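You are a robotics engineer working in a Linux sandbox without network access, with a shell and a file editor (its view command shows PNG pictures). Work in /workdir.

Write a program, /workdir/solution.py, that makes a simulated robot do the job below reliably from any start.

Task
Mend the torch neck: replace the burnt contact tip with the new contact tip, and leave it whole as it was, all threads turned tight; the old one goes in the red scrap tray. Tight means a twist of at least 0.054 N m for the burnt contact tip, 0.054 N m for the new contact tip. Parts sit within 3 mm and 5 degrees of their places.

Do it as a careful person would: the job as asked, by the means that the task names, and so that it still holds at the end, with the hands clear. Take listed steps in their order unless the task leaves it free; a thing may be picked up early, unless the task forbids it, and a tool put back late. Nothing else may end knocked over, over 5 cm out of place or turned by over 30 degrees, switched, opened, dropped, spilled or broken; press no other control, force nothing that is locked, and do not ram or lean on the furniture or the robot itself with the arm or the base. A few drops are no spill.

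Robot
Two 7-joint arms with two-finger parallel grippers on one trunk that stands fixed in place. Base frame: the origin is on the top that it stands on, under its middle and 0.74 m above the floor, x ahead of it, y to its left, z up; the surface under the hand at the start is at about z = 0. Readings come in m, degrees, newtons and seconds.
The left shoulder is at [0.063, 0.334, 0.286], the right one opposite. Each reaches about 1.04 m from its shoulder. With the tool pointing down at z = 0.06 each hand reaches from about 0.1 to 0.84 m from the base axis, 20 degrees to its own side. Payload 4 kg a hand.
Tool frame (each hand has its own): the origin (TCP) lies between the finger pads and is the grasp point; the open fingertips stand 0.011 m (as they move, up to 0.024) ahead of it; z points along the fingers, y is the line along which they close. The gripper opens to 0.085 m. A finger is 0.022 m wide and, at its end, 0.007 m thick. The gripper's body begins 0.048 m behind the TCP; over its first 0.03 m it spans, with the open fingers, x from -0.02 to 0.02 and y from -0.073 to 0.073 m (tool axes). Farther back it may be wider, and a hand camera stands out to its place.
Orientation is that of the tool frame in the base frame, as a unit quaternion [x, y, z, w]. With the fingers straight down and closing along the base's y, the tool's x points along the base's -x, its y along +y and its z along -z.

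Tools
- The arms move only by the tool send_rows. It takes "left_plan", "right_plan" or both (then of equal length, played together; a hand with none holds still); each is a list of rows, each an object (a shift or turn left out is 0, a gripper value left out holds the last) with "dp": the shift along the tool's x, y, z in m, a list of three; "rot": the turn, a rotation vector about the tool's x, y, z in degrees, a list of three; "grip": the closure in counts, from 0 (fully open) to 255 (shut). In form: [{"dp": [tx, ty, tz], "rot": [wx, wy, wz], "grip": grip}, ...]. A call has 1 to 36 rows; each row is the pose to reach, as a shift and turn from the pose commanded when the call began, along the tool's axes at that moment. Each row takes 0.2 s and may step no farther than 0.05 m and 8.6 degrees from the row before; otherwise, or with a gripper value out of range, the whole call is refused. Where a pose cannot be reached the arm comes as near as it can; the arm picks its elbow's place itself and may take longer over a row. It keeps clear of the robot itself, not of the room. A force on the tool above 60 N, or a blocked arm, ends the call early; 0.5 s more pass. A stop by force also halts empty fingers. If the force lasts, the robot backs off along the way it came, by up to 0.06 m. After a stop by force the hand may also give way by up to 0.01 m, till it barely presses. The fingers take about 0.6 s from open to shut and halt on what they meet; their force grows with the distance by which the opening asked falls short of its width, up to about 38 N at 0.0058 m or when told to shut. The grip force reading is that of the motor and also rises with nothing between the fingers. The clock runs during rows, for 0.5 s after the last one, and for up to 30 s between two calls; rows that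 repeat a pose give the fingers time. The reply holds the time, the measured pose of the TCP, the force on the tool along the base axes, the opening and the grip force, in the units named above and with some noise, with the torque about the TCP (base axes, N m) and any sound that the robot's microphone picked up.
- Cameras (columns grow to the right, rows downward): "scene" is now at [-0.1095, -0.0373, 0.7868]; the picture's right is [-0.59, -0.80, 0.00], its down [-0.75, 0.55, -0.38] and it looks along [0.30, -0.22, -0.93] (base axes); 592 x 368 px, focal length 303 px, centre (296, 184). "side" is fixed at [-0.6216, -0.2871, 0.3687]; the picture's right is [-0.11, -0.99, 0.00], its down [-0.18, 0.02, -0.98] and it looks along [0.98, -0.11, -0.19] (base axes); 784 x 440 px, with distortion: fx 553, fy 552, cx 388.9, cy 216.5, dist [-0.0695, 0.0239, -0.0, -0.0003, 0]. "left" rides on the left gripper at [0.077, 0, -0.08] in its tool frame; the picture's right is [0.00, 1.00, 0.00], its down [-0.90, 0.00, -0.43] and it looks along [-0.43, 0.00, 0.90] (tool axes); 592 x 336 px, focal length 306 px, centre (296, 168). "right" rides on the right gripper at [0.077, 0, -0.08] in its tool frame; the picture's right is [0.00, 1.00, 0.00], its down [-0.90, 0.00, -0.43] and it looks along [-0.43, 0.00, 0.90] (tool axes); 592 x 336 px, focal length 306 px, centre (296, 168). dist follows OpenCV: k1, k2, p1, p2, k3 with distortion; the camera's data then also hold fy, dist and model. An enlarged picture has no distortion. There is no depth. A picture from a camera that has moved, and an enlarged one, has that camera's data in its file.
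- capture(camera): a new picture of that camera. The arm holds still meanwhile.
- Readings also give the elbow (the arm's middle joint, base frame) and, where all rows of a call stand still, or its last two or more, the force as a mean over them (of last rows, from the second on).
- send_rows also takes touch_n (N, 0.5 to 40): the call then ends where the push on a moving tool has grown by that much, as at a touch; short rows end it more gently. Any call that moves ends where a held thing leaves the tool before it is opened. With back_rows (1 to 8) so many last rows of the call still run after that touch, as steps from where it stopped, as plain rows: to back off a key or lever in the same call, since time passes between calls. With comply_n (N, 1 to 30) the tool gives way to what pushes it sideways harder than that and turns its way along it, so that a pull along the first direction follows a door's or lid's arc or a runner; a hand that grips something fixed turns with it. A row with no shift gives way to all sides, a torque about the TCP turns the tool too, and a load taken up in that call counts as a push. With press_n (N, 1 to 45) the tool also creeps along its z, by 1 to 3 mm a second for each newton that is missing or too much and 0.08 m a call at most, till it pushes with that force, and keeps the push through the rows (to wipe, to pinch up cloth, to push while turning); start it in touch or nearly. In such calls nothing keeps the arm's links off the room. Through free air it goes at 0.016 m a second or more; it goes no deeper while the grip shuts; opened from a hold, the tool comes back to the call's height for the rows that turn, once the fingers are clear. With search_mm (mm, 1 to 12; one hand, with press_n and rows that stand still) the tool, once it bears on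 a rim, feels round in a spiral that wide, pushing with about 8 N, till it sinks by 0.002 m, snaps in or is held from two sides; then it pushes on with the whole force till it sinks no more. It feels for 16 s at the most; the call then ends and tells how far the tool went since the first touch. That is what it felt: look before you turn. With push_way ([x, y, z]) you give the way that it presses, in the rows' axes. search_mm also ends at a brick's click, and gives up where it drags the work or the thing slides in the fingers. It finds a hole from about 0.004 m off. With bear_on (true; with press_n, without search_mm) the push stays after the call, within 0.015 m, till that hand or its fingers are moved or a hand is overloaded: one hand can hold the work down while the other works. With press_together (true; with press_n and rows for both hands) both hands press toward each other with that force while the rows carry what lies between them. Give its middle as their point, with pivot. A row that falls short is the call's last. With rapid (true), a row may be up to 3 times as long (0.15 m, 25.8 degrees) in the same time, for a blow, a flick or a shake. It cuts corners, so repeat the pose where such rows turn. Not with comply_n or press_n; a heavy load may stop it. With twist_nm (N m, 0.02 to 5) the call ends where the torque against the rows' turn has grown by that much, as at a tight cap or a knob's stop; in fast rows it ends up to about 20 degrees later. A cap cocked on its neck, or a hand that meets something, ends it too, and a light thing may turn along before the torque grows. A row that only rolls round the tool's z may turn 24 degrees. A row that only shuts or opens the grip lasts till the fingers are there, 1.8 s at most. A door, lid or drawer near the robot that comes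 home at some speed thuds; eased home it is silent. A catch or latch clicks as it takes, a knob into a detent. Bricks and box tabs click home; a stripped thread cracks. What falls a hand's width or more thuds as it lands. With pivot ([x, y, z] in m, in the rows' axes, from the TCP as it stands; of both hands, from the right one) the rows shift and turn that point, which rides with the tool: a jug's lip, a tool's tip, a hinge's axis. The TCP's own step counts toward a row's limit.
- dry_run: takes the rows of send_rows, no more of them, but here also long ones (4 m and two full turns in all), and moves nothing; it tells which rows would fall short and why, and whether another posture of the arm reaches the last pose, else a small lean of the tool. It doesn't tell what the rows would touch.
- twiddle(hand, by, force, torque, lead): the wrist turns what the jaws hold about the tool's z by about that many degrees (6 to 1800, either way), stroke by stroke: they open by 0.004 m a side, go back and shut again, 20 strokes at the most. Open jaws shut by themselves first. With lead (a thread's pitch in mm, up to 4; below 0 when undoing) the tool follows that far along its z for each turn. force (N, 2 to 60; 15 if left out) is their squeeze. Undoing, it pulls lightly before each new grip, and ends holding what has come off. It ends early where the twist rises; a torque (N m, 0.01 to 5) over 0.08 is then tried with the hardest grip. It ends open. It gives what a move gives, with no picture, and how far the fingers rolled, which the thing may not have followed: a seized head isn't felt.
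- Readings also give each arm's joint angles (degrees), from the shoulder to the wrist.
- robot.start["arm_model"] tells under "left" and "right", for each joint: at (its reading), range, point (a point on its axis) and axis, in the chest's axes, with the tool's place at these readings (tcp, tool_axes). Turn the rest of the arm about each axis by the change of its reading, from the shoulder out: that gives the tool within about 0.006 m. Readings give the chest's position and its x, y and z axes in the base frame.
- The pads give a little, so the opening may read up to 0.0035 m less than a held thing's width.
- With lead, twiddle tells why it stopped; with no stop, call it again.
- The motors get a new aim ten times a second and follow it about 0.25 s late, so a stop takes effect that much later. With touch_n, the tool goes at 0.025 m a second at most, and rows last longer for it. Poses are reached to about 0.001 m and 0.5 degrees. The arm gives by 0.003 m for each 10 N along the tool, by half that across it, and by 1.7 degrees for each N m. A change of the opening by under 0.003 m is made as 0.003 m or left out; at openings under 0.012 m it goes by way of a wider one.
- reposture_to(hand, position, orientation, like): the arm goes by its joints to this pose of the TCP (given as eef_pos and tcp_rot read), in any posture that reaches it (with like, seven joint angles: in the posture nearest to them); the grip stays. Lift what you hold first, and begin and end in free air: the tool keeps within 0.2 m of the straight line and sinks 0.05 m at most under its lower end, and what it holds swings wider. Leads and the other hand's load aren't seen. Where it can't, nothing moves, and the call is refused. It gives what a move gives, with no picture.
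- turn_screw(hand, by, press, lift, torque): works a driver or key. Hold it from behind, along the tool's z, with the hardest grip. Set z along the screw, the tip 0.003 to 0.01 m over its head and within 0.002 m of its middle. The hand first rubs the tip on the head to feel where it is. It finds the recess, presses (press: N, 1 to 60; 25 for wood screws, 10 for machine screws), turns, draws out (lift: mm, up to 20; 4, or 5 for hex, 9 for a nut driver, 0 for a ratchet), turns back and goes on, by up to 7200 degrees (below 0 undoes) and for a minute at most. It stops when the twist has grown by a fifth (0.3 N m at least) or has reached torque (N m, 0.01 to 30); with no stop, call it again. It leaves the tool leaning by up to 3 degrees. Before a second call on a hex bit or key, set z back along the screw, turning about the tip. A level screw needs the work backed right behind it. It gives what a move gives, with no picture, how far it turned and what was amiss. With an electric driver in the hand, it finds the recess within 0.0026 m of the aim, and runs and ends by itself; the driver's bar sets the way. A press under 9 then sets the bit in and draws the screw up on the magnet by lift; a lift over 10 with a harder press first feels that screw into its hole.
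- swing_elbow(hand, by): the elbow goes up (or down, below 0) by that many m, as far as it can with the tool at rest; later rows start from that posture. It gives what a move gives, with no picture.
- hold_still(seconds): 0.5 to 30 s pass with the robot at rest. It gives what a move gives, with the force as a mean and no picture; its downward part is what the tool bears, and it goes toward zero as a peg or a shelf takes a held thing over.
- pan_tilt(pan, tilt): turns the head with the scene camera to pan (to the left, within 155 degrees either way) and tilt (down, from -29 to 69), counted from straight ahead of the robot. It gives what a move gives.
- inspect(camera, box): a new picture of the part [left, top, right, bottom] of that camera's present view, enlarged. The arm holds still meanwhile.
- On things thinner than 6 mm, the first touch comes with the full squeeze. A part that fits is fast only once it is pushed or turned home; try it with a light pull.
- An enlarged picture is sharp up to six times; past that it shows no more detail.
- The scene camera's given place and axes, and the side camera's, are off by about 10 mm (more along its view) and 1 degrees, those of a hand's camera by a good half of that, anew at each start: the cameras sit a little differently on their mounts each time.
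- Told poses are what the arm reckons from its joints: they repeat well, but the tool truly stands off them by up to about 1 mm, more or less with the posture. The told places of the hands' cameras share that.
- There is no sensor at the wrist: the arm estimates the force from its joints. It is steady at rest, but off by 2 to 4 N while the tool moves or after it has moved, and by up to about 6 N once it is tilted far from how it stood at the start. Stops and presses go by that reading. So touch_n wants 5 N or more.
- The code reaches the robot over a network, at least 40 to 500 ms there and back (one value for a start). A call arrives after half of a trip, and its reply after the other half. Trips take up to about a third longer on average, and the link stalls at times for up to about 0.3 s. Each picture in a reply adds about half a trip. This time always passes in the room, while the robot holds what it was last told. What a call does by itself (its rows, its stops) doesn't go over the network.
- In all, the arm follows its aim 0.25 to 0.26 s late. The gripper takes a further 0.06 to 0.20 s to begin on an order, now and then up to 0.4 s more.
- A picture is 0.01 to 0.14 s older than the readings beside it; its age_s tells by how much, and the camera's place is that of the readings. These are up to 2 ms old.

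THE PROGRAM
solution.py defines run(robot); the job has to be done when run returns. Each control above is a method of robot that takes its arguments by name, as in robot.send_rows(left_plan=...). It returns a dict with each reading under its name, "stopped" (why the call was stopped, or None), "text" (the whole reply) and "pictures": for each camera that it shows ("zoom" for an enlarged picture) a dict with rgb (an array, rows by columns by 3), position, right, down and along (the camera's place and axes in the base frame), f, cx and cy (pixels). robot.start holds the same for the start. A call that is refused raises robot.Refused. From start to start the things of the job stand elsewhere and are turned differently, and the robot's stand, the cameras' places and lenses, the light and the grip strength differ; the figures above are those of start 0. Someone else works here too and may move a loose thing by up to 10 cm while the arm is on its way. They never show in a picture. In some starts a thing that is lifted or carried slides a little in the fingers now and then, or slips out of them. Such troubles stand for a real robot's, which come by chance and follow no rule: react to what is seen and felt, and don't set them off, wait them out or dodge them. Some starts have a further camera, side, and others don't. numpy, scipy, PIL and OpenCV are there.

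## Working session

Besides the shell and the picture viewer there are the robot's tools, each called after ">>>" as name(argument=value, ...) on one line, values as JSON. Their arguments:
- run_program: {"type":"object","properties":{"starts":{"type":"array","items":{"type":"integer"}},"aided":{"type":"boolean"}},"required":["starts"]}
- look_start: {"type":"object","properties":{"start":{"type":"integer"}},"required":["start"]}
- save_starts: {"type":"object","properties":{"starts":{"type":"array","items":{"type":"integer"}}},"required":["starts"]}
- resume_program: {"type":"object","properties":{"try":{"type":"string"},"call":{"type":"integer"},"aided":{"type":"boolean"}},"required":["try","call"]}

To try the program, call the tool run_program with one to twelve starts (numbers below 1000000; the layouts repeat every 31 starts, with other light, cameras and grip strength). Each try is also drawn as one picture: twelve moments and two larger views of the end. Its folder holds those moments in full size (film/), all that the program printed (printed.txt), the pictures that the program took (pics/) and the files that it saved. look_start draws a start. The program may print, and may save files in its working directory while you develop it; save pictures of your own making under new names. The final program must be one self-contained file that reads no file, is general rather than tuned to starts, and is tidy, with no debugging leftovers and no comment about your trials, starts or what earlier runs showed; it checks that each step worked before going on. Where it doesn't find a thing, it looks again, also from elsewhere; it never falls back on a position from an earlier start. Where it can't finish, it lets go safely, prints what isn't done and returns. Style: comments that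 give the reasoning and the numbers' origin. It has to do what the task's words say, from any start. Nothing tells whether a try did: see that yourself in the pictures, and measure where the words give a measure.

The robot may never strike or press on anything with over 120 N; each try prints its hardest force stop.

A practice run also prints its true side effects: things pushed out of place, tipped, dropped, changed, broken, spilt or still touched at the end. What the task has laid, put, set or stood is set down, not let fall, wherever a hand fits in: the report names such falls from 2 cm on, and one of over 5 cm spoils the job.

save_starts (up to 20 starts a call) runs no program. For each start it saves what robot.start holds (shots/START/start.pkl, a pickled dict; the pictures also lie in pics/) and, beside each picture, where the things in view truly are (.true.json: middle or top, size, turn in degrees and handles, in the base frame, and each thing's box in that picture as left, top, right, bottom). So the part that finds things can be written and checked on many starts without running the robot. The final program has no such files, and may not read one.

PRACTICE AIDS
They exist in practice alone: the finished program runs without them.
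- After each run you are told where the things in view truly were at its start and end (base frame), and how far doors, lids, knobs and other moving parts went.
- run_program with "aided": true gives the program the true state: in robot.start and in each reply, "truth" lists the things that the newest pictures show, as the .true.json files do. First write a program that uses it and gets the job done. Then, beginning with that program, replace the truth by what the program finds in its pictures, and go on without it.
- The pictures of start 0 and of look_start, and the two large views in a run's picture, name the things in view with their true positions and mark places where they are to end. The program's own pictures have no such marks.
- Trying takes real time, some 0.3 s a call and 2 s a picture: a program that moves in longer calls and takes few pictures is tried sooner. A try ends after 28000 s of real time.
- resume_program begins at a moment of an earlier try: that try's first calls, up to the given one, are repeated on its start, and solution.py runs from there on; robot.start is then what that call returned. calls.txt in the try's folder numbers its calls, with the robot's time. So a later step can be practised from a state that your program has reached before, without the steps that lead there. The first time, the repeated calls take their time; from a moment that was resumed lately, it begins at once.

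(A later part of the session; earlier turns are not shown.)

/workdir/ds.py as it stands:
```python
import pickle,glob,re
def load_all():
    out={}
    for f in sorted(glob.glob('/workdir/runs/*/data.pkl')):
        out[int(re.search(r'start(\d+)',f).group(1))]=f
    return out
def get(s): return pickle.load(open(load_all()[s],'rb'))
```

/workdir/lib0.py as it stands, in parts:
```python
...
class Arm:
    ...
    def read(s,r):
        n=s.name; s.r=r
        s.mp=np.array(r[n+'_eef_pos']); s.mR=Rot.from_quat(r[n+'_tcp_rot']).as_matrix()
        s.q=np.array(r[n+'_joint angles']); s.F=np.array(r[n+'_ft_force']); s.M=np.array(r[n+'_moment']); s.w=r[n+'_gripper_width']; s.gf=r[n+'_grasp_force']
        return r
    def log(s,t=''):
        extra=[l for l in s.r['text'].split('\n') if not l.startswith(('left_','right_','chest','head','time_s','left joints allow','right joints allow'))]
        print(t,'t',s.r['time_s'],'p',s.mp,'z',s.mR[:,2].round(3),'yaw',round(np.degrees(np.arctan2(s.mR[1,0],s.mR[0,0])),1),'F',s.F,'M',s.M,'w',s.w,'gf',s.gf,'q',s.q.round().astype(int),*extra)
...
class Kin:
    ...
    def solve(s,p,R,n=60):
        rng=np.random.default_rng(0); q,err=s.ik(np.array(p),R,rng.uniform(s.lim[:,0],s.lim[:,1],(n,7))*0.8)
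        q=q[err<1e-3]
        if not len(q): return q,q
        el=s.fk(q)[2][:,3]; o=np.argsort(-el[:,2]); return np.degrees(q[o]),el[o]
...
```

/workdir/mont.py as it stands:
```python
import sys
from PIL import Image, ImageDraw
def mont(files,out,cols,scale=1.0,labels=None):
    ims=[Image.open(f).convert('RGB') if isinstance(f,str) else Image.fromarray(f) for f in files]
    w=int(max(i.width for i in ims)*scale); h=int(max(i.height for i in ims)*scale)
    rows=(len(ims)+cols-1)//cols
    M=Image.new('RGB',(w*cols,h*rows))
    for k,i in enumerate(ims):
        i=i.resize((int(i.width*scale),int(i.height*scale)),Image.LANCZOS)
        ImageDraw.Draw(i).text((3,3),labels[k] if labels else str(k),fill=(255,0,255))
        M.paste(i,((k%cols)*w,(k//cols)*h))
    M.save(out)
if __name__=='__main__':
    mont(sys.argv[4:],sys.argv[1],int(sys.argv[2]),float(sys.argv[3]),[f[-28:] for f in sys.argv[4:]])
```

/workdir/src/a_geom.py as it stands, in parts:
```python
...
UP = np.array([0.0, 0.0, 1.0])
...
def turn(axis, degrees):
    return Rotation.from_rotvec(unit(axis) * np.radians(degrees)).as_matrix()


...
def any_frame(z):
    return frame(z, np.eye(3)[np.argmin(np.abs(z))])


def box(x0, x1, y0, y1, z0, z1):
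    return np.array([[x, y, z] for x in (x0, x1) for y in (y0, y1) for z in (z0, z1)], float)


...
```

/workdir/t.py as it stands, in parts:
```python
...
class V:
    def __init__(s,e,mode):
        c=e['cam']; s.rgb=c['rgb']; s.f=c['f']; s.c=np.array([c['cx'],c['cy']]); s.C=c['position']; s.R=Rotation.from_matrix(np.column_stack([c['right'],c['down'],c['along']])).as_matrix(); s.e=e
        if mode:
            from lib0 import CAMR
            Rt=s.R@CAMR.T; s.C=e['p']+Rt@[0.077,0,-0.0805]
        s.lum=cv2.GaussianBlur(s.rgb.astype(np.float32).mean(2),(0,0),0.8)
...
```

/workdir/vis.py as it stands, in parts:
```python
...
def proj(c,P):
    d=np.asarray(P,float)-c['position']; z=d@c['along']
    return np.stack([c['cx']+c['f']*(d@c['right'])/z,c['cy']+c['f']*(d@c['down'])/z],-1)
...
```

View /workdir/v/a.png

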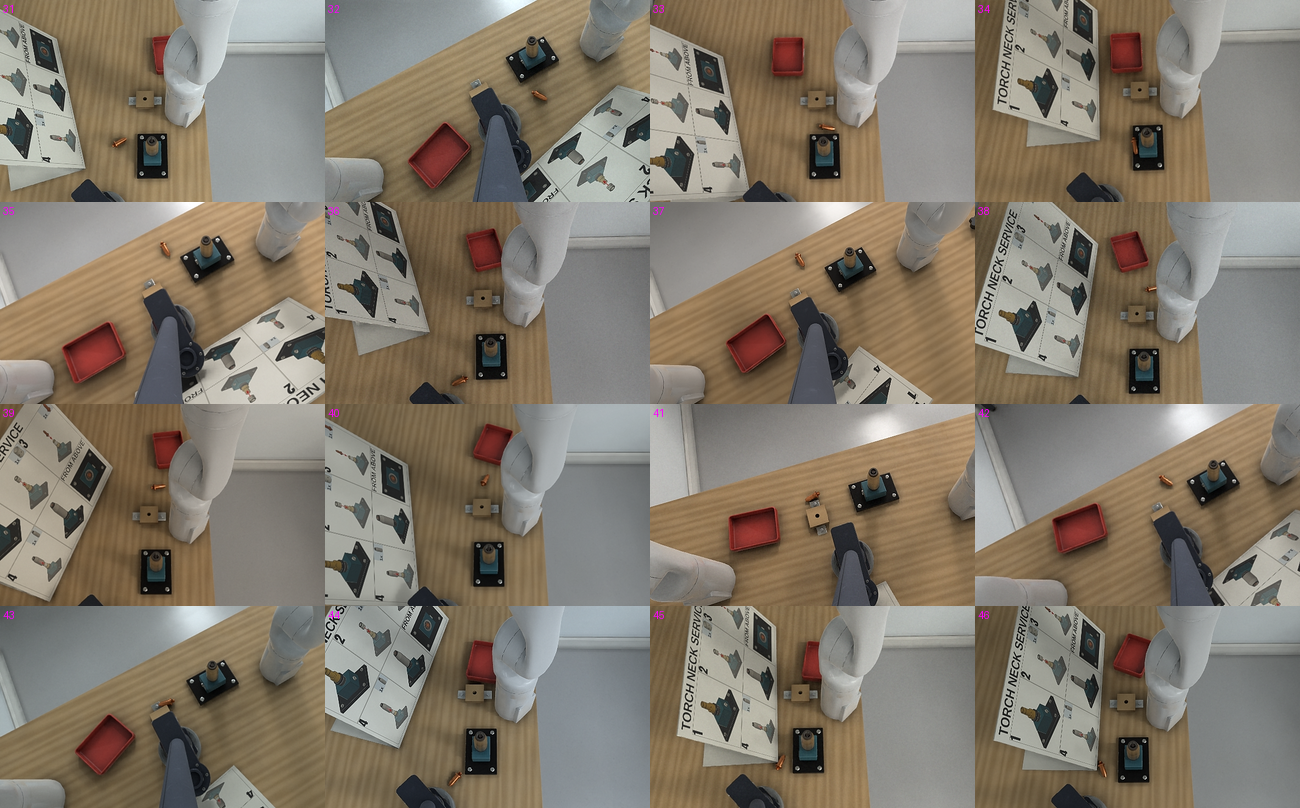

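```bash
cd /workdir && cat > t2.py <<'E'
from ds import *
from mont import mont
import numpy as np
S=sorted(load_all())
mont([get(s)['log'][13]['cam']['rgb'][18:318,146:446] for s in S],'v/a.png',6,0.8,[str(s) for s in S])
E
python3 t2.py
```

```text
(no output)
```

View /workdir/v/a.png

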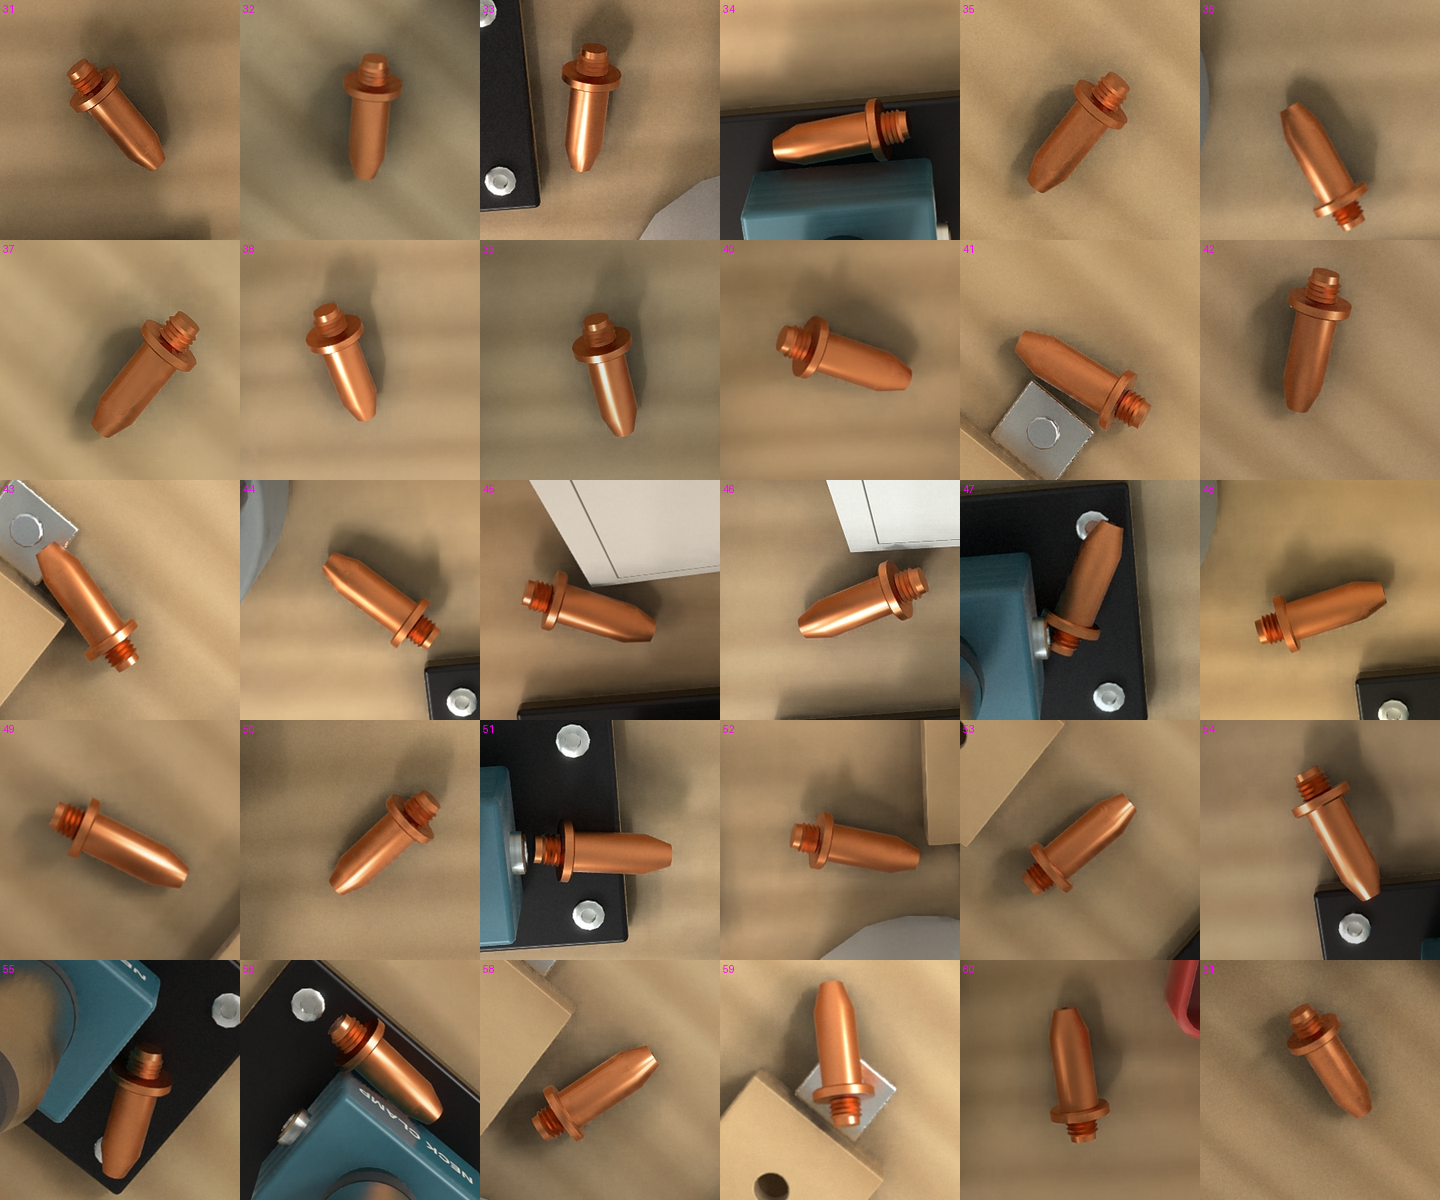

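```bash
cd /workdir && cat > t2.py <<'E'
exec(open('src/a_geom.py').read())
from ds import *
from vis import proj
np.set_printoptions(precision=2,suppress=True,linewidth=220)
def ch(rgb):
    l=np.log(cv2.GaussianBlur(rgb.astype(np.float32),(0,0),0.8)+8); return np.dstack([l.mean(2),l[...,0]-l[...,1],l[...,1]-l[...,2]])
def at(c,C,P):
    uv=proj(c,P).astype(int); ok=(uv>=0).all(1)&(uv<C.shape[1::-1]).all(1); uv=uv[ok]
    return np.median(C[uv[:,1],uv[:,0]],0) if len(uv) else np.full(3,np.nan)
for idx in (1,4):
  rows=[]
  for s in sorted(load_all()):
    d=get(s); th=d['truth']; c=d['log'][idx]['cam']; C=ch(c['rgb'])
    m=(C[...,1]>0.03)&(C[...,1]<0.4)&(C[...,2]>0.15); w=np.median(C[m],0); sp=np.percentile(C[m],[3,97],axis=0)-w
    tl=(C[...,1]<w[1]-0.4); rd=C[...,1]>w[1]+0.55; ne=(np.abs(C[...,2]-w[2]+0.3)<0.12)&(C[...,0]>w[0]-0.1)
    f=lambda m: np.median(C[m],0)-w if m.any() else np.full(3,np.nan)
    rows.append(np.r_[w,sp[0],sp[1],f(tl),f(rd),f(ne),np.percentile(C[...,0],1)-w[0]])
  print('wood | lo | hi | teal | red | neutral | dark'); print(np.nanpercentile(rows,[0,10,50,90,100],axis=0))
d=get(36)
for e in d['log']:
    C=ch(e['cam']['rgb']); m=(C[...,1]>0.03)&(C[...,1]<0.4)&(C[...,2]>0.15); print(e['tag'],np.median(C[m],0), m.mean().round(2))
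from mont import mont
ims=[]
for s in (45,59):
  for i in (1,4,6):
    C=ch(get(s)['log'][i]['cam']['rgb']); ims+=[get(s)['log'][i]['cam']['rgb'],np.uint8(np.clip(128+200*C[...,1],0,255)),np.uint8(np.clip(100+300*C[...,2],0,255))]
mont(ims,'v/a.png',3,0.75)
E
python3 t2.py
```

```text
wood | lo | hi | teal | red | neutral | dark
[[ 4.55  0.12  0.26 -0.63 -0.13 -0.22  0.18  0.02  0.03 -0.78 -0.52 -0.36 -0.67  0.65 -0.21  0.22 -0.18 -0.3  -1.49]
 [ 4.6   0.14  0.28 -0.58 -0.04 -0.09  0.18  0.02  0.03 -0.71 -0.5  -0.35 -0.62  0.68 -0.21  0.22 -0.18 -0.3  -1.43]
 [ 4.71  0.18  0.3  -0.49 -0.02 -0.05  0.2   0.03  0.03 -0.58 -0.48 -0.35 -0.56  0.75 -0.2   0.33 -0.18 -0.29 -1.31]
 [ 4.83  0.22  0.33 -0.39 -0.02 -0.04  0.22  0.03  0.04 -0.51 -0.47 -0.33 -0.53  0.76 -0.2   0.38 -0.17 -0.27 -1.25]
 [ 4.92  0.3   0.38 -0.39 -0.02 -0.04  0.24  0.04  0.04 -0.51 -0.47 -0.33 -0.51  0.77 -0.19  0.38 -0.17 -0.26 -1.22]]
wood | lo | hi | teal | red | neutral | dark
[[ 4.67  0.12  0.25 -1.16 -0.15 -0.23  0.16  0.02  0.03 -0.79 -0.54 -0.74 -1.13  0.64 -0.2   0.14 -0.17 -0.28 -1.75]
 [ 4.69  0.14  0.26 -0.79 -0.04 -0.09  0.19  0.03  0.04 -0.75 -0.53 -0.39 -1.08  0.71 -0.19  0.17 -0.17 -0.27 -1.68]
 [ 4.79  0.18  0.29 -0.66 -0.03 -0.07  0.21  0.03  0.04 -0.65 -0.51 -0.35 -0.77  0.78 -0.18  0.21 -0.17 -0.27 -1.6 ]
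 [ 4.89  0.19  0.31 -0.48 -0.02 -0.05  0.27  0.04  0.05 -0.52 -0.5  -0.35 -0.57  0.9   0.15  0.32 -0.17 -0.26 -1.55]
 [ 5.12  0.22  0.38 -0.43 -0.02 -0.04  0.28  0.05  0.06 -0.48 -0.49 -0.34 -0.44  0.93  0.17  0.34 -0.16 -0.25 -1.52]]
scene [4.61 0.18 0.3 ] 0.21
scene2 [4.59 0.18 0.3 ] 0.39
full [4.77 0.17 0.3 ] 0.5
clamp [4.88 0.17 0.29] 0.82
full [4.79 0.17 0.29] 0.48
clamp [5.05 0.17 0.28] 0.72
full [4.77 0.17 0.3 ] 0.48
clamp [5.03 0.17 0.29] 0.8
full [4.74 0.17 0.29] 0.64
clamp [5.03 0.17 0.28] 0.77
open [5.08 0.17 0.29] 0.56
half [5.13 0.16 0.28] 0.3
full [4.67 0.17 0.29] 0.59
tip [4.93 0.17 0.28] 0.75
full [4.8  0.17 0.29] 0.56
tip [4.97 0.17 0.28] 0.83Traceback (most recent call last):
  File "/workdir/t2.py", line 27, in <module>
    mont(ims,'v/a.png',3,0.75)
    ~~~~^^^^^^^^^^^^^^^^^^^^^^
  File "/workdir/mont.py", line 10, in mont
    ImageDraw.Draw(i).text((3,3),labels[k] if labels else str(k),fill=(255,0,255))
    ~~~~~~~~~~~~~~~~~~~~~~^^^^^^^^^^^^^^^^^^^^^^^^^^^^^^^^^^^^^^^^^^^^^^^^^^^^^^^^
    ink = getink(fill)
    ink, fill_ink = self._getink(fill)
                    ~~~~~~~~~~~~^^^^^^
    result_ink = self.draw.draw_ink(ink)
TypeError: color must be int or single-element tuple
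```

View /workdir/v/a.png

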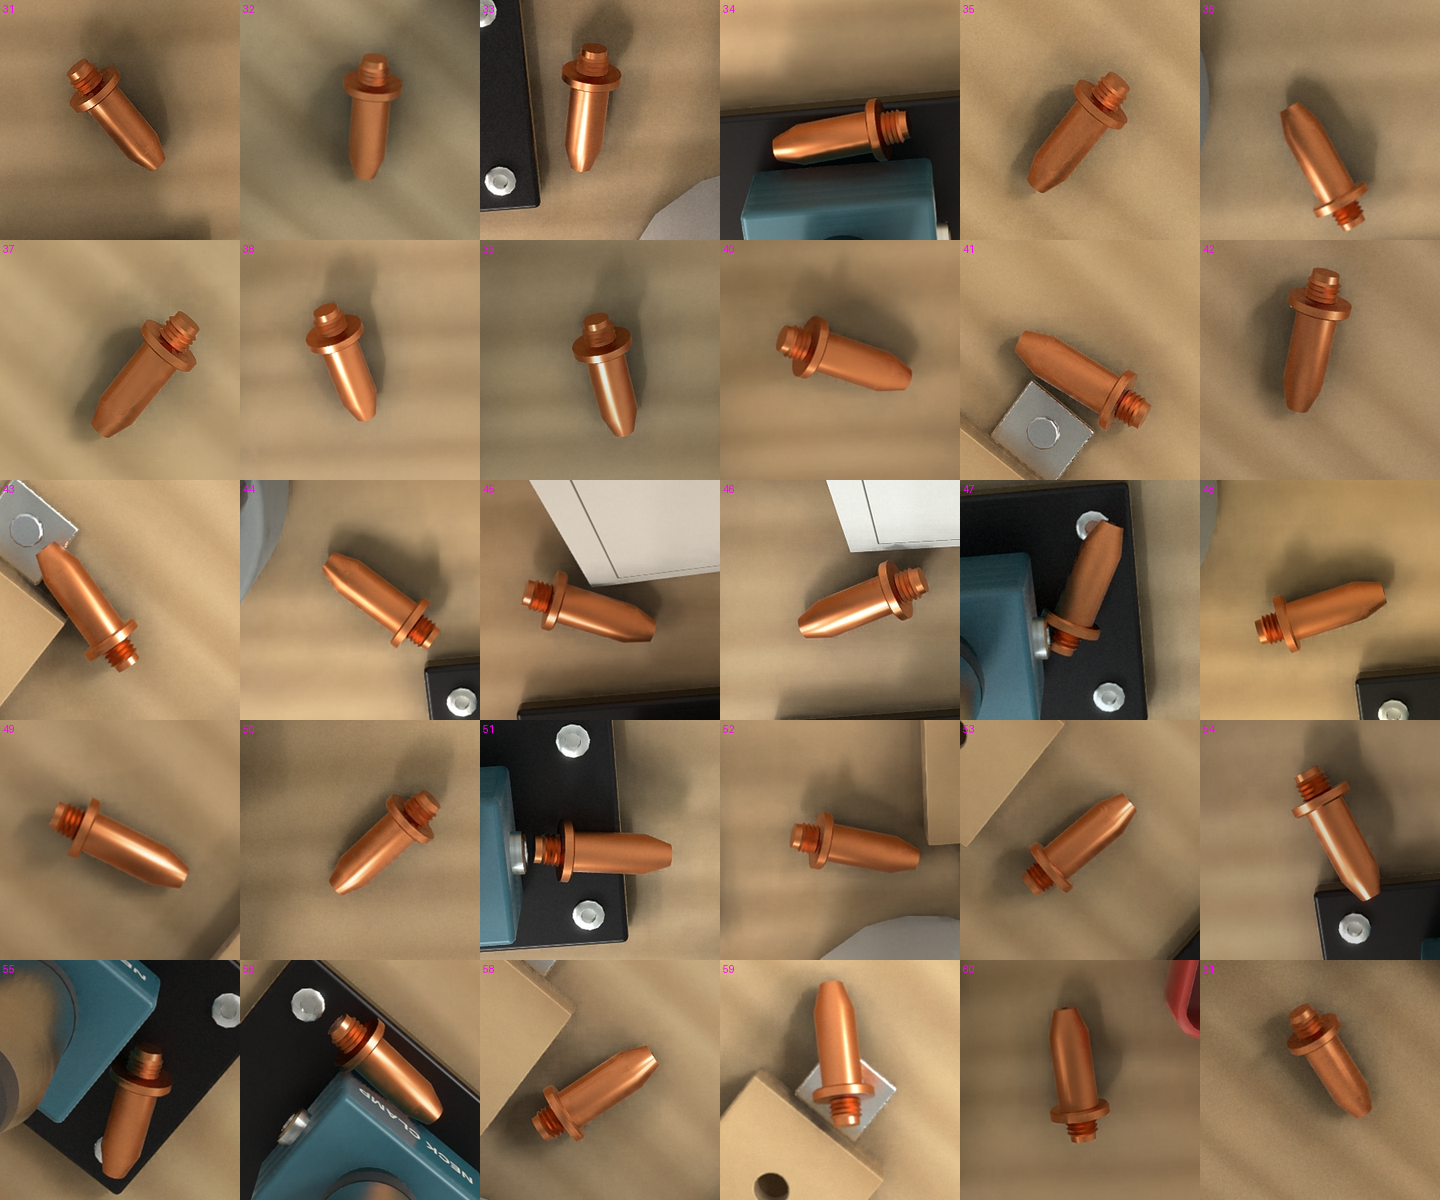

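```bash
cd /workdir && cat >> src/a_geom.py <<'E'


class Solid:
    """A box whose upright edges may be rounded; rounded all the way it is a cylinder."""

    def __init__(self, centre, half, axes=np.eye(3), rounding=0.0):
        self.centre, self.half = np.array(centre, float), np.array(half, float)
        self.axes, self.rounding = axes, rounding

    @staticmethod
    def spanning(x0, x1, y0, y1, z0, z1):
        low, high = np.array([x0, y0, z0]), np.array([x1, y1, z1])
        return Solid((low + high) / 2, np.abs(high - low) / 2)

    @staticmethod
    def rod(start, end, radius):
        span = np.subtract(end, start)
        return Solid(np.add(start, end) / 2, [radius, radius, np.linalg.norm(span) / 2], any_frame(span), radius)

    def moved(self, shift, axes):
        return Solid(shift + axes @ self.centre, self.half, axes @ self.axes, self.rounding)

    def placed(self, pose):
        return self.moved(np.array([pose[0], pose[1], 0.0]), turn(UP, pose[2]))

    def grown(self, by):
        return Solid(self.centre, self.half + by, self.axes, self.rounding + by * (self.rounding > 0))

    def distance(self, points, overhead=1.0):
        """Signed distance of points; a gap over the top counts `overhead` times."""
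        local = (points - self.centre) @ self.axes
        x = np.abs(local[..., 0]) - (self.half[0] - self.rounding)
        y = np.abs(local[..., 1]) - (self.half[1] - self.rounding)
        side = np.hypot(np.maximum(x, 0), np.maximum(y, 0)) + np.minimum(np.maximum(x, y), 0) - self.rounding
        end = np.abs(local[..., 2]) - self.half[2]
        if self.axes[2, 2] > 0.999:
            end = np.where(local[..., 2] > 0, end * overhead, end)
        return np.hypot(np.maximum(side, 0), np.maximum(end, 0)) + np.minimum(np.maximum(side, end), 0)

    def blocks(self, points, eye):
        """Whether the line of sight from the eye to each point passes through the box."""
        start = (eye - self.centre) @ self.axes
        ways = (points - eye) @ self.axes + 1e-12
        first, second = (-self.half - start) / ways, (self.half - start) / ways
        enter, leave = np.minimum(first, second).max(-1), np.maximum(first, second).min(-1)
        return (enter < leave) & (enter < 1) & (leave > 0)

    def skin(self, step):
        """Points on the surface, about `step` apart."""
        grids = [np.linspace(-h, h, int(np.ceil(2 * h / step)) + 1) for h in self.half]
        points = np.stack(np.meshgrid(*grids), -1).reshape(-1, 3)
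        points = points[(np.abs(points) > self.half - 1e-9).any(1)]
        if self.rounding:
            flat = points[:, :2]
            flat *= np.minimum(1, self.rounding / (np.linalg.norm(flat, axis=1, keepdims=True) + 1e-9))
        return self.centre + points @ self.axes.T


def hidden(points, eye, solids):
    covered = np.zeros(points.shape[:-1], bool)
    for solid in solids:
        covered |= solid.blocks(points, eye)
    return covered
E
cat > src/c_view.py <<'E'


# ---------------------------------------------------------------- pictures

def ramp(value, zero, one):
    return np.clip((value - zero) / (one - zero), 0, 1)


def colour_logs(rgb):
    """Logs of brightness, red over green and green over blue. Shade leaves the last two alone."""
    logs = np.log(rgb + 8)
    return logs.mean(2), logs[..., 0] - logs[..., 1], logs[..., 1] - logs[..., 2]


def bench_tint(picture):
    """The bench's two colour ratios as this camera shows them: the commonest yellowish colour."""
    _, red, yellow = colour_logs(cv2.GaussianBlur(picture['rgb'].astype(np.float32), (0, 0), 1.5))
    tan = (red > 0.03) & (red < 0.45) & (yellow > 0.16)
    return np.array([np.median(red[tan]), np.median(yellow[tan])]) if tan.mean() > 0.03 else None


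class View:
    """A picture with its camera. Colours are judged against the bench's, which takes out the colour cast."""

    def __init__(self, picture, tint, position=None):
        self.rgb = cv2.GaussianBlur(picture['rgb'].astype(np.float32), (0, 0), 0.8)
        self.size = np.array(self.rgb.shape[1::-1])
        self.f, self.centre = picture['f'], np.array([picture['cx'], picture['cy']])
        self.position = np.array(picture['position'] if position is None else position, float)
        self.axes = Rotation.from_matrix(np.column_stack([picture[k] for k in ('right', 'down', 'along')])).as_matrix()
        self.tint, self.screens, self.maps = tint, [], {}

    def remounted(self, error):
        """The same picture from a camera that is shifted (m) and turned (rad) in its own axes."""
        other = copy.copy(self)
        other.position = self.position + self.axes @ error[:3]
        other.axes = self.axes @ Rotation.from_rotvec(error[3:]).as_matrix()
        return other

    def project(self, points):
        local = (points - self.position) @ self.axes
        return self.centre + self.f * local[..., :2] / np.maximum(local[..., 2:], 1e-3)

    def on_level(self, pixel, height):
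        ray = self.axes @ np.append((pixel - self.centre) / self.f, 1)
        return self.position + ray * (height - self.position[2]) / min(ray[2], -1e-3)

    def scale(self, point):
        """Pixels per metre at this point."""
        return self.f / np.linalg.norm(point - self.position)

    def shows(self, points, screens=()):
        pixels = self.project(points)
        within = ((pixels > 1) & (pixels < self.size - 1)).all(-1)
        return within & ~hidden(points, self.position, [*self.screens, *screens])

    def map(self, look, blur=0):
        """How much each pixel has this look, from 0 to about 1."""
        if (look, blur) not in self.maps:
            self.maps[look, blur] = (cv2.GaussianBlur(self.map(look), (0, 0), blur) if blur
                                     else self.classify(look).astype(np.float32))
        return self.maps[look, blur]

    def classify(self, look):
        """Against the wood's ratios (0, 0; grain +-0.04), grey lies at (-0.18, -0.29), teal at
        (-0.5, -0.35), the tray's red at (0.75, -0.2) and copper near (0.4, 0.15)."""
        light, red, yellow = colour_logs(self.rgb)
        red, yellow = red - self.tint[0], yellow - self.tint[1]
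        wood = ramp(np.hypot(red, yellow), 0.15, 0.08)
        light = light - (np.median(light[wood > 0.5]) if wood.mean() > 0.02 else np.median(light))
        grey = ramp(np.hypot(red + 0.18, yellow + 0.29), 0.17, 0.10)
        return {
            'wood': lambda: wood,
            'not wood': lambda: 1 - wood,
            'teal': lambda: ramp(red, -0.30, -0.40),
            'red': lambda: ramp(red - yellow, 0.45, 0.70) * ramp(yellow, 0.05, -0.05),
            'copper': lambda: ramp(red, 0.08, 0.28) * ramp(yellow, -0.12, -0.02),
            'black': lambda: ramp(light, -0.7, -1.1),
            'pale': lambda: grey * ramp(light, -0.7, -0.4),
            'bright': lambda: np.exp(light),
            'dim': lambda: -np.exp(light),
        }[look]()

    def sample(self, look, pixels, blur=0):
        """The map's values there; NaN outside the picture. Pixel centres lie at half numbers."""
        flat = (pixels.reshape(-1, 2) - 0.5).T[::-1]
        values = map_coordinates(self.map(look, blur), flat, order=1, cval=np.nan)
        return values.reshape(pixels.shape[:-1])

    def blobs(self, look, height, least, most):
        """Patches of this look whose area (m2) lies in the range: their points on a level at that height."""
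        count, labels, stats, middles = cv2.connectedComponentsWithStats(np.uint8(self.map(look) > 0.5))
        found = []
        for i in range(1, count):
            point = self.on_level(middles[i] + 0.5, height)
            if least < stats[i, cv2.CC_STAT_AREA] / self.scale(point) ** 2 < most:
                found.append(point)
        return found


def match(views, template, poses, blur):
    """How well a standing thing fits at each pose (x, y, yaw), from -1 to 1.

    The template lists points of the thing with the look that they should have. Points that no
    view shows count as nothing, so a half hidden thing is still found."""
    cos, sin = np.cos(np.radians(poses[:, 2:])), np.sin(np.radians(poses[:, 2:]))
    total = np.zeros(len(poses))
    for points, look in template:
        x, y, z = points.T
        there = np.stack([poses[:, :1] + cos * x - sin * y, poses[:, 1:2] + sin * x + cos * y, z + 0 * cos], -1)
        votes, voters = 0, 0
        for view in views:
            pixels = max(1, round(blur * view.scale(there.mean((0, 1)))))
            seen = view.shows(there)
            votes = votes + np.where(seen, 2 * view.sample(look, view.project(there), pixels) - 1, 0)
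            voters = voters + seen
        total += (votes / np.maximum(voters, 1)).mean(1)
    return total / len(template)


def search(views, template, poses, step, yaw_step, rounds=3):
    """The best of these poses, refined on ever finer grids, and its score."""
    best = poses[np.argmax(match(views, template, poses, step / 3))]
    around = np.stack(np.meshgrid(*[np.arange(-2, 3)] * 3), -1).reshape(-1, 3)
    for _ in range(rounds):
        step, yaw_step = step / 2, yaw_step / 2
        poses = best + around * [step, step, yaw_step]
        scores = match(views, template, poses, step / 2)
        best = poses[np.argmax(scores)]
    return best, scores.max()


def pose_grid(middle, reach, step, yaws):
    offsets = np.arange(-reach, reach + step / 2, step)
    return np.stack(np.meshgrid(middle[0] + offsets, middle[1] + offsets, yaws), -1).reshape(-1, 3)


def hull_sides(pixels):
    """The convex outline of these pixels: corner indices, and each side's outward normal."""
    corners = cv2.convexHull(pixels.astype(np.float32), returnPoints=False)[:, 0]
    sides = np.roll(pixels[corners], -1, 0) - pixels[corners]
    lengths = np.linalg.norm(sides, axis=1) + 1e-9
    normals = sides[:, ::-1] * [1, -1] / lengths[:, None]
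    return corners, lengths, normals * np.sign(((pixels[corners] - pixels.mean(0)) * normals).sum())


def outline_samples(view, groups):
    """Points along the visible outlines, each as a blend of two of its piece's points.

    Groups are (look, convex pieces), listed from back to front; the pieces of a group make one
    silhouette, and a group without a look only hides what is behind it."""
    pieces = [(rank, look, points) for rank, (look, group) in enumerate(groups) for points in group]
    pixels = [view.project(points) for _, _, points in pieces]
    hulls = [hull_sides(p) for p in pixels]
    first = np.cumsum([0] + [len(p) for p in pixels])
    for i, (rank, look, points) in enumerate(pieces):
        if look is None:
            continue
        corners, lengths, normals = hulls[i]
        run = np.append(0, np.cumsum(lengths))
        count = int(np.clip(run[-1] / 4, 12, 90))
        along = (np.arange(count) + 0.5) * run[-1] / count
        side = np.searchsorted(run, along) - 1
        share = ((along - run[side]) / lengths[side])[:, None]
        a, b = corners[side], np.roll(corners, -1)[side]
        spots = (1 - share) * pixels[i][a] + share * pixels[i][b]
        keep = view.shows((1 - share) * points[a] + share * points[b])
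        for j, (other_rank, _, _) in enumerate(pieces):
            if j != i and other_rank >= rank:
                other_corners, _, other_normals = hulls[j]
                outside = (spots @ other_normals.T - (pixels[j][other_corners] * other_normals).sum(1)).max(1)
                keep &= outside > (0.3 if other_rank == rank else 2.5)
        if keep.any():
            yield look, spots[keep], normals[side][keep], first[i] + a[keep], first[i] + b[keep], share[keep]


def edge_offsets(view, look, spots, normals, reach):
    """How far out along each normal the look falls off most steeply (pixels); NaN where it doesn't."""
    steps = np.arange(-np.ceil(reach), np.ceil(reach) + 0.1, 0.5)
    line = spots[:, None] + steps[:, None] * normals[:, None]
    span = normals[:, None] * np.clip(reach / 6, 1, 3)
    drop = np.nan_to_num(view.sample(look, line - span) - view.sample(look, line + span))
    best = np.argmax(drop * np.exp(-0.5 * (steps / reach) ** 2), 1).clip(1, len(steps) - 2)
    before, peak, after = (drop[np.arange(len(spots)), best + k] for k in (-1, 0, 1))
    fine = np.clip(0.25 * (before - after) / np.minimum(before - 2 * peak + after, -1e-6), -0.5, 0.5)
    return np.where((peak > 0.08) & (peak > 0.95 * np.maximum(before, after)), steps[best] + fine, np.nan)


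def fit_outlines(scene, guess, spread, reaches):
    """Fits numbers to pictures by the outlines that they predict.

    scene(numbers) gives the views and the groups of pieces. The numbers are held to the guess by
    its spread. Edges are sought within each of the reaches (m) in turn. Returns the numbers and the
    share of the visible outline that lies on an edge."""
    guess, spread = np.array(guess, float), np.array(spread, float)
    numbers, support = guess.copy(), 0.0

    def stacked(values):
        views, groups = scene(values)
        points = np.vstack([piece for _, group in groups for piece in group])
        return [view.project(points) for view in views], points.mean(0)

    for reach in reaches:
        views, groups = scene(numbers)
        pixels, middle = stacked(numbers)
        nudged = [stacked(numbers + 0.01 * step)[0] for step in np.diag(spread)]
        offsets, slopes = [], []
        for k, view in enumerate(views):
            scale = view.scale(middle)
            rates = np.stack([(moved[k] - pixels[k]) * 100 for moved in nudged], -1)
            for look, spots, normals, a, b, share in outline_samples(view, groups):
                offsets.append(edge_offsets(view, look, spots, normals, max(2.5, reach * scale)) / scale)
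                blend = (1 - share[..., None]) * rates[a] + share[..., None] * rates[b]
                slopes.append((blend * normals[..., None]).sum(1) / scale)
        if not offsets:
            return numbers, 0.0
        offsets, slopes = np.concatenate(offsets), np.vstack(slopes)
        found = ~np.isnan(offsets)
        offsets, slopes, step = offsets[found], slopes[found], np.zeros(len(guess))
        for _ in range(6):
            # Cauchy weights drop stray edges. Neighbouring samples err alike, so four count as one.
            weights = 1 / ((reach / 4) ** 2 + (offsets - slopes @ step) ** 2) / 4
            step = np.linalg.solve(slopes.T @ (slopes * weights[:, None]) + np.eye(len(guess)),
                                   slopes.T @ (weights * offsets) - (numbers - guess) / spread)
        numbers = numbers + step * spread
        support = np.sum(np.abs(offsets - slopes @ step) < reach / 2) / max(len(found), 30)
    return numbers, support
E
sed -i '1,3d' src/a_geom.py && cat > src/0_head.py <<'E'
import copy

import cv2
import numpy as np
from scipy.ndimage import map_coordinates
from scipy.spatial.transform import Rotation
E
cat > dev.py <<'E'
import glob,sys,pickle,time
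for _f in sorted(glob.glob('/workdir/src/*.py')): exec(compile(open(_f).read(),_f,'exec'))
from ds import *
from mont import mont
np.set_printoptions(precision=3,suppress=True,linewidth=200)
def draw(view,groups,crop=None,z=1):
    im=cv2.resize(np.uint8(view.rgb),None,fx=z,fy=z,interpolation=cv2.INTER_CUBIC)
    for look,spots,*_ in outline_samples(view,groups):
        for u,v in spots*z: cv2.circle(im,(int(u),int(v)),0 if z==1 else 1,(0,255,0),-1)
    if crop is not None:
        u,v=(view.project(np.array(crop[0]))*z).astype(int); h=crop[1]; im=np.pad(im,((h,h),(h,h),(0,0))); u=np.clip(u,0,im.shape[1]-2*h); v=np.clip(v,0,im.shape[0]-2*h); im=im[v:v+2*h,u:u+2*h]
    return im
def wire(im,view,solids,col=(0,255,0)):
    for s in solids:
        P=s.centre+box(-1,1,-1,1,-1,1)*s.half@s.axes.T; uv=view.project(P)
        if np.abs(uv).max()>1e4: continue
        for i in range(8):
            for b in (1,2,4):
                if not i&b: cv2.line(im,tuple(np.int32((uv[i]-.5)*16)),tuple(np.int32((uv[i|b]-.5)*16)),col,1,cv2.LINE_AA,4)
    return im
E
cat > t2.py <<'E'
from dev import *
ims=[get(s)['log'][i]['cam']['rgb'] for s,i in ((45,4),(45,6),(59,4),(59,6),(52,15),(41,15))]
mont(ims,'v/a.png',2,1.3)
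E
python3 t2.py
```

```text
(no output)
```

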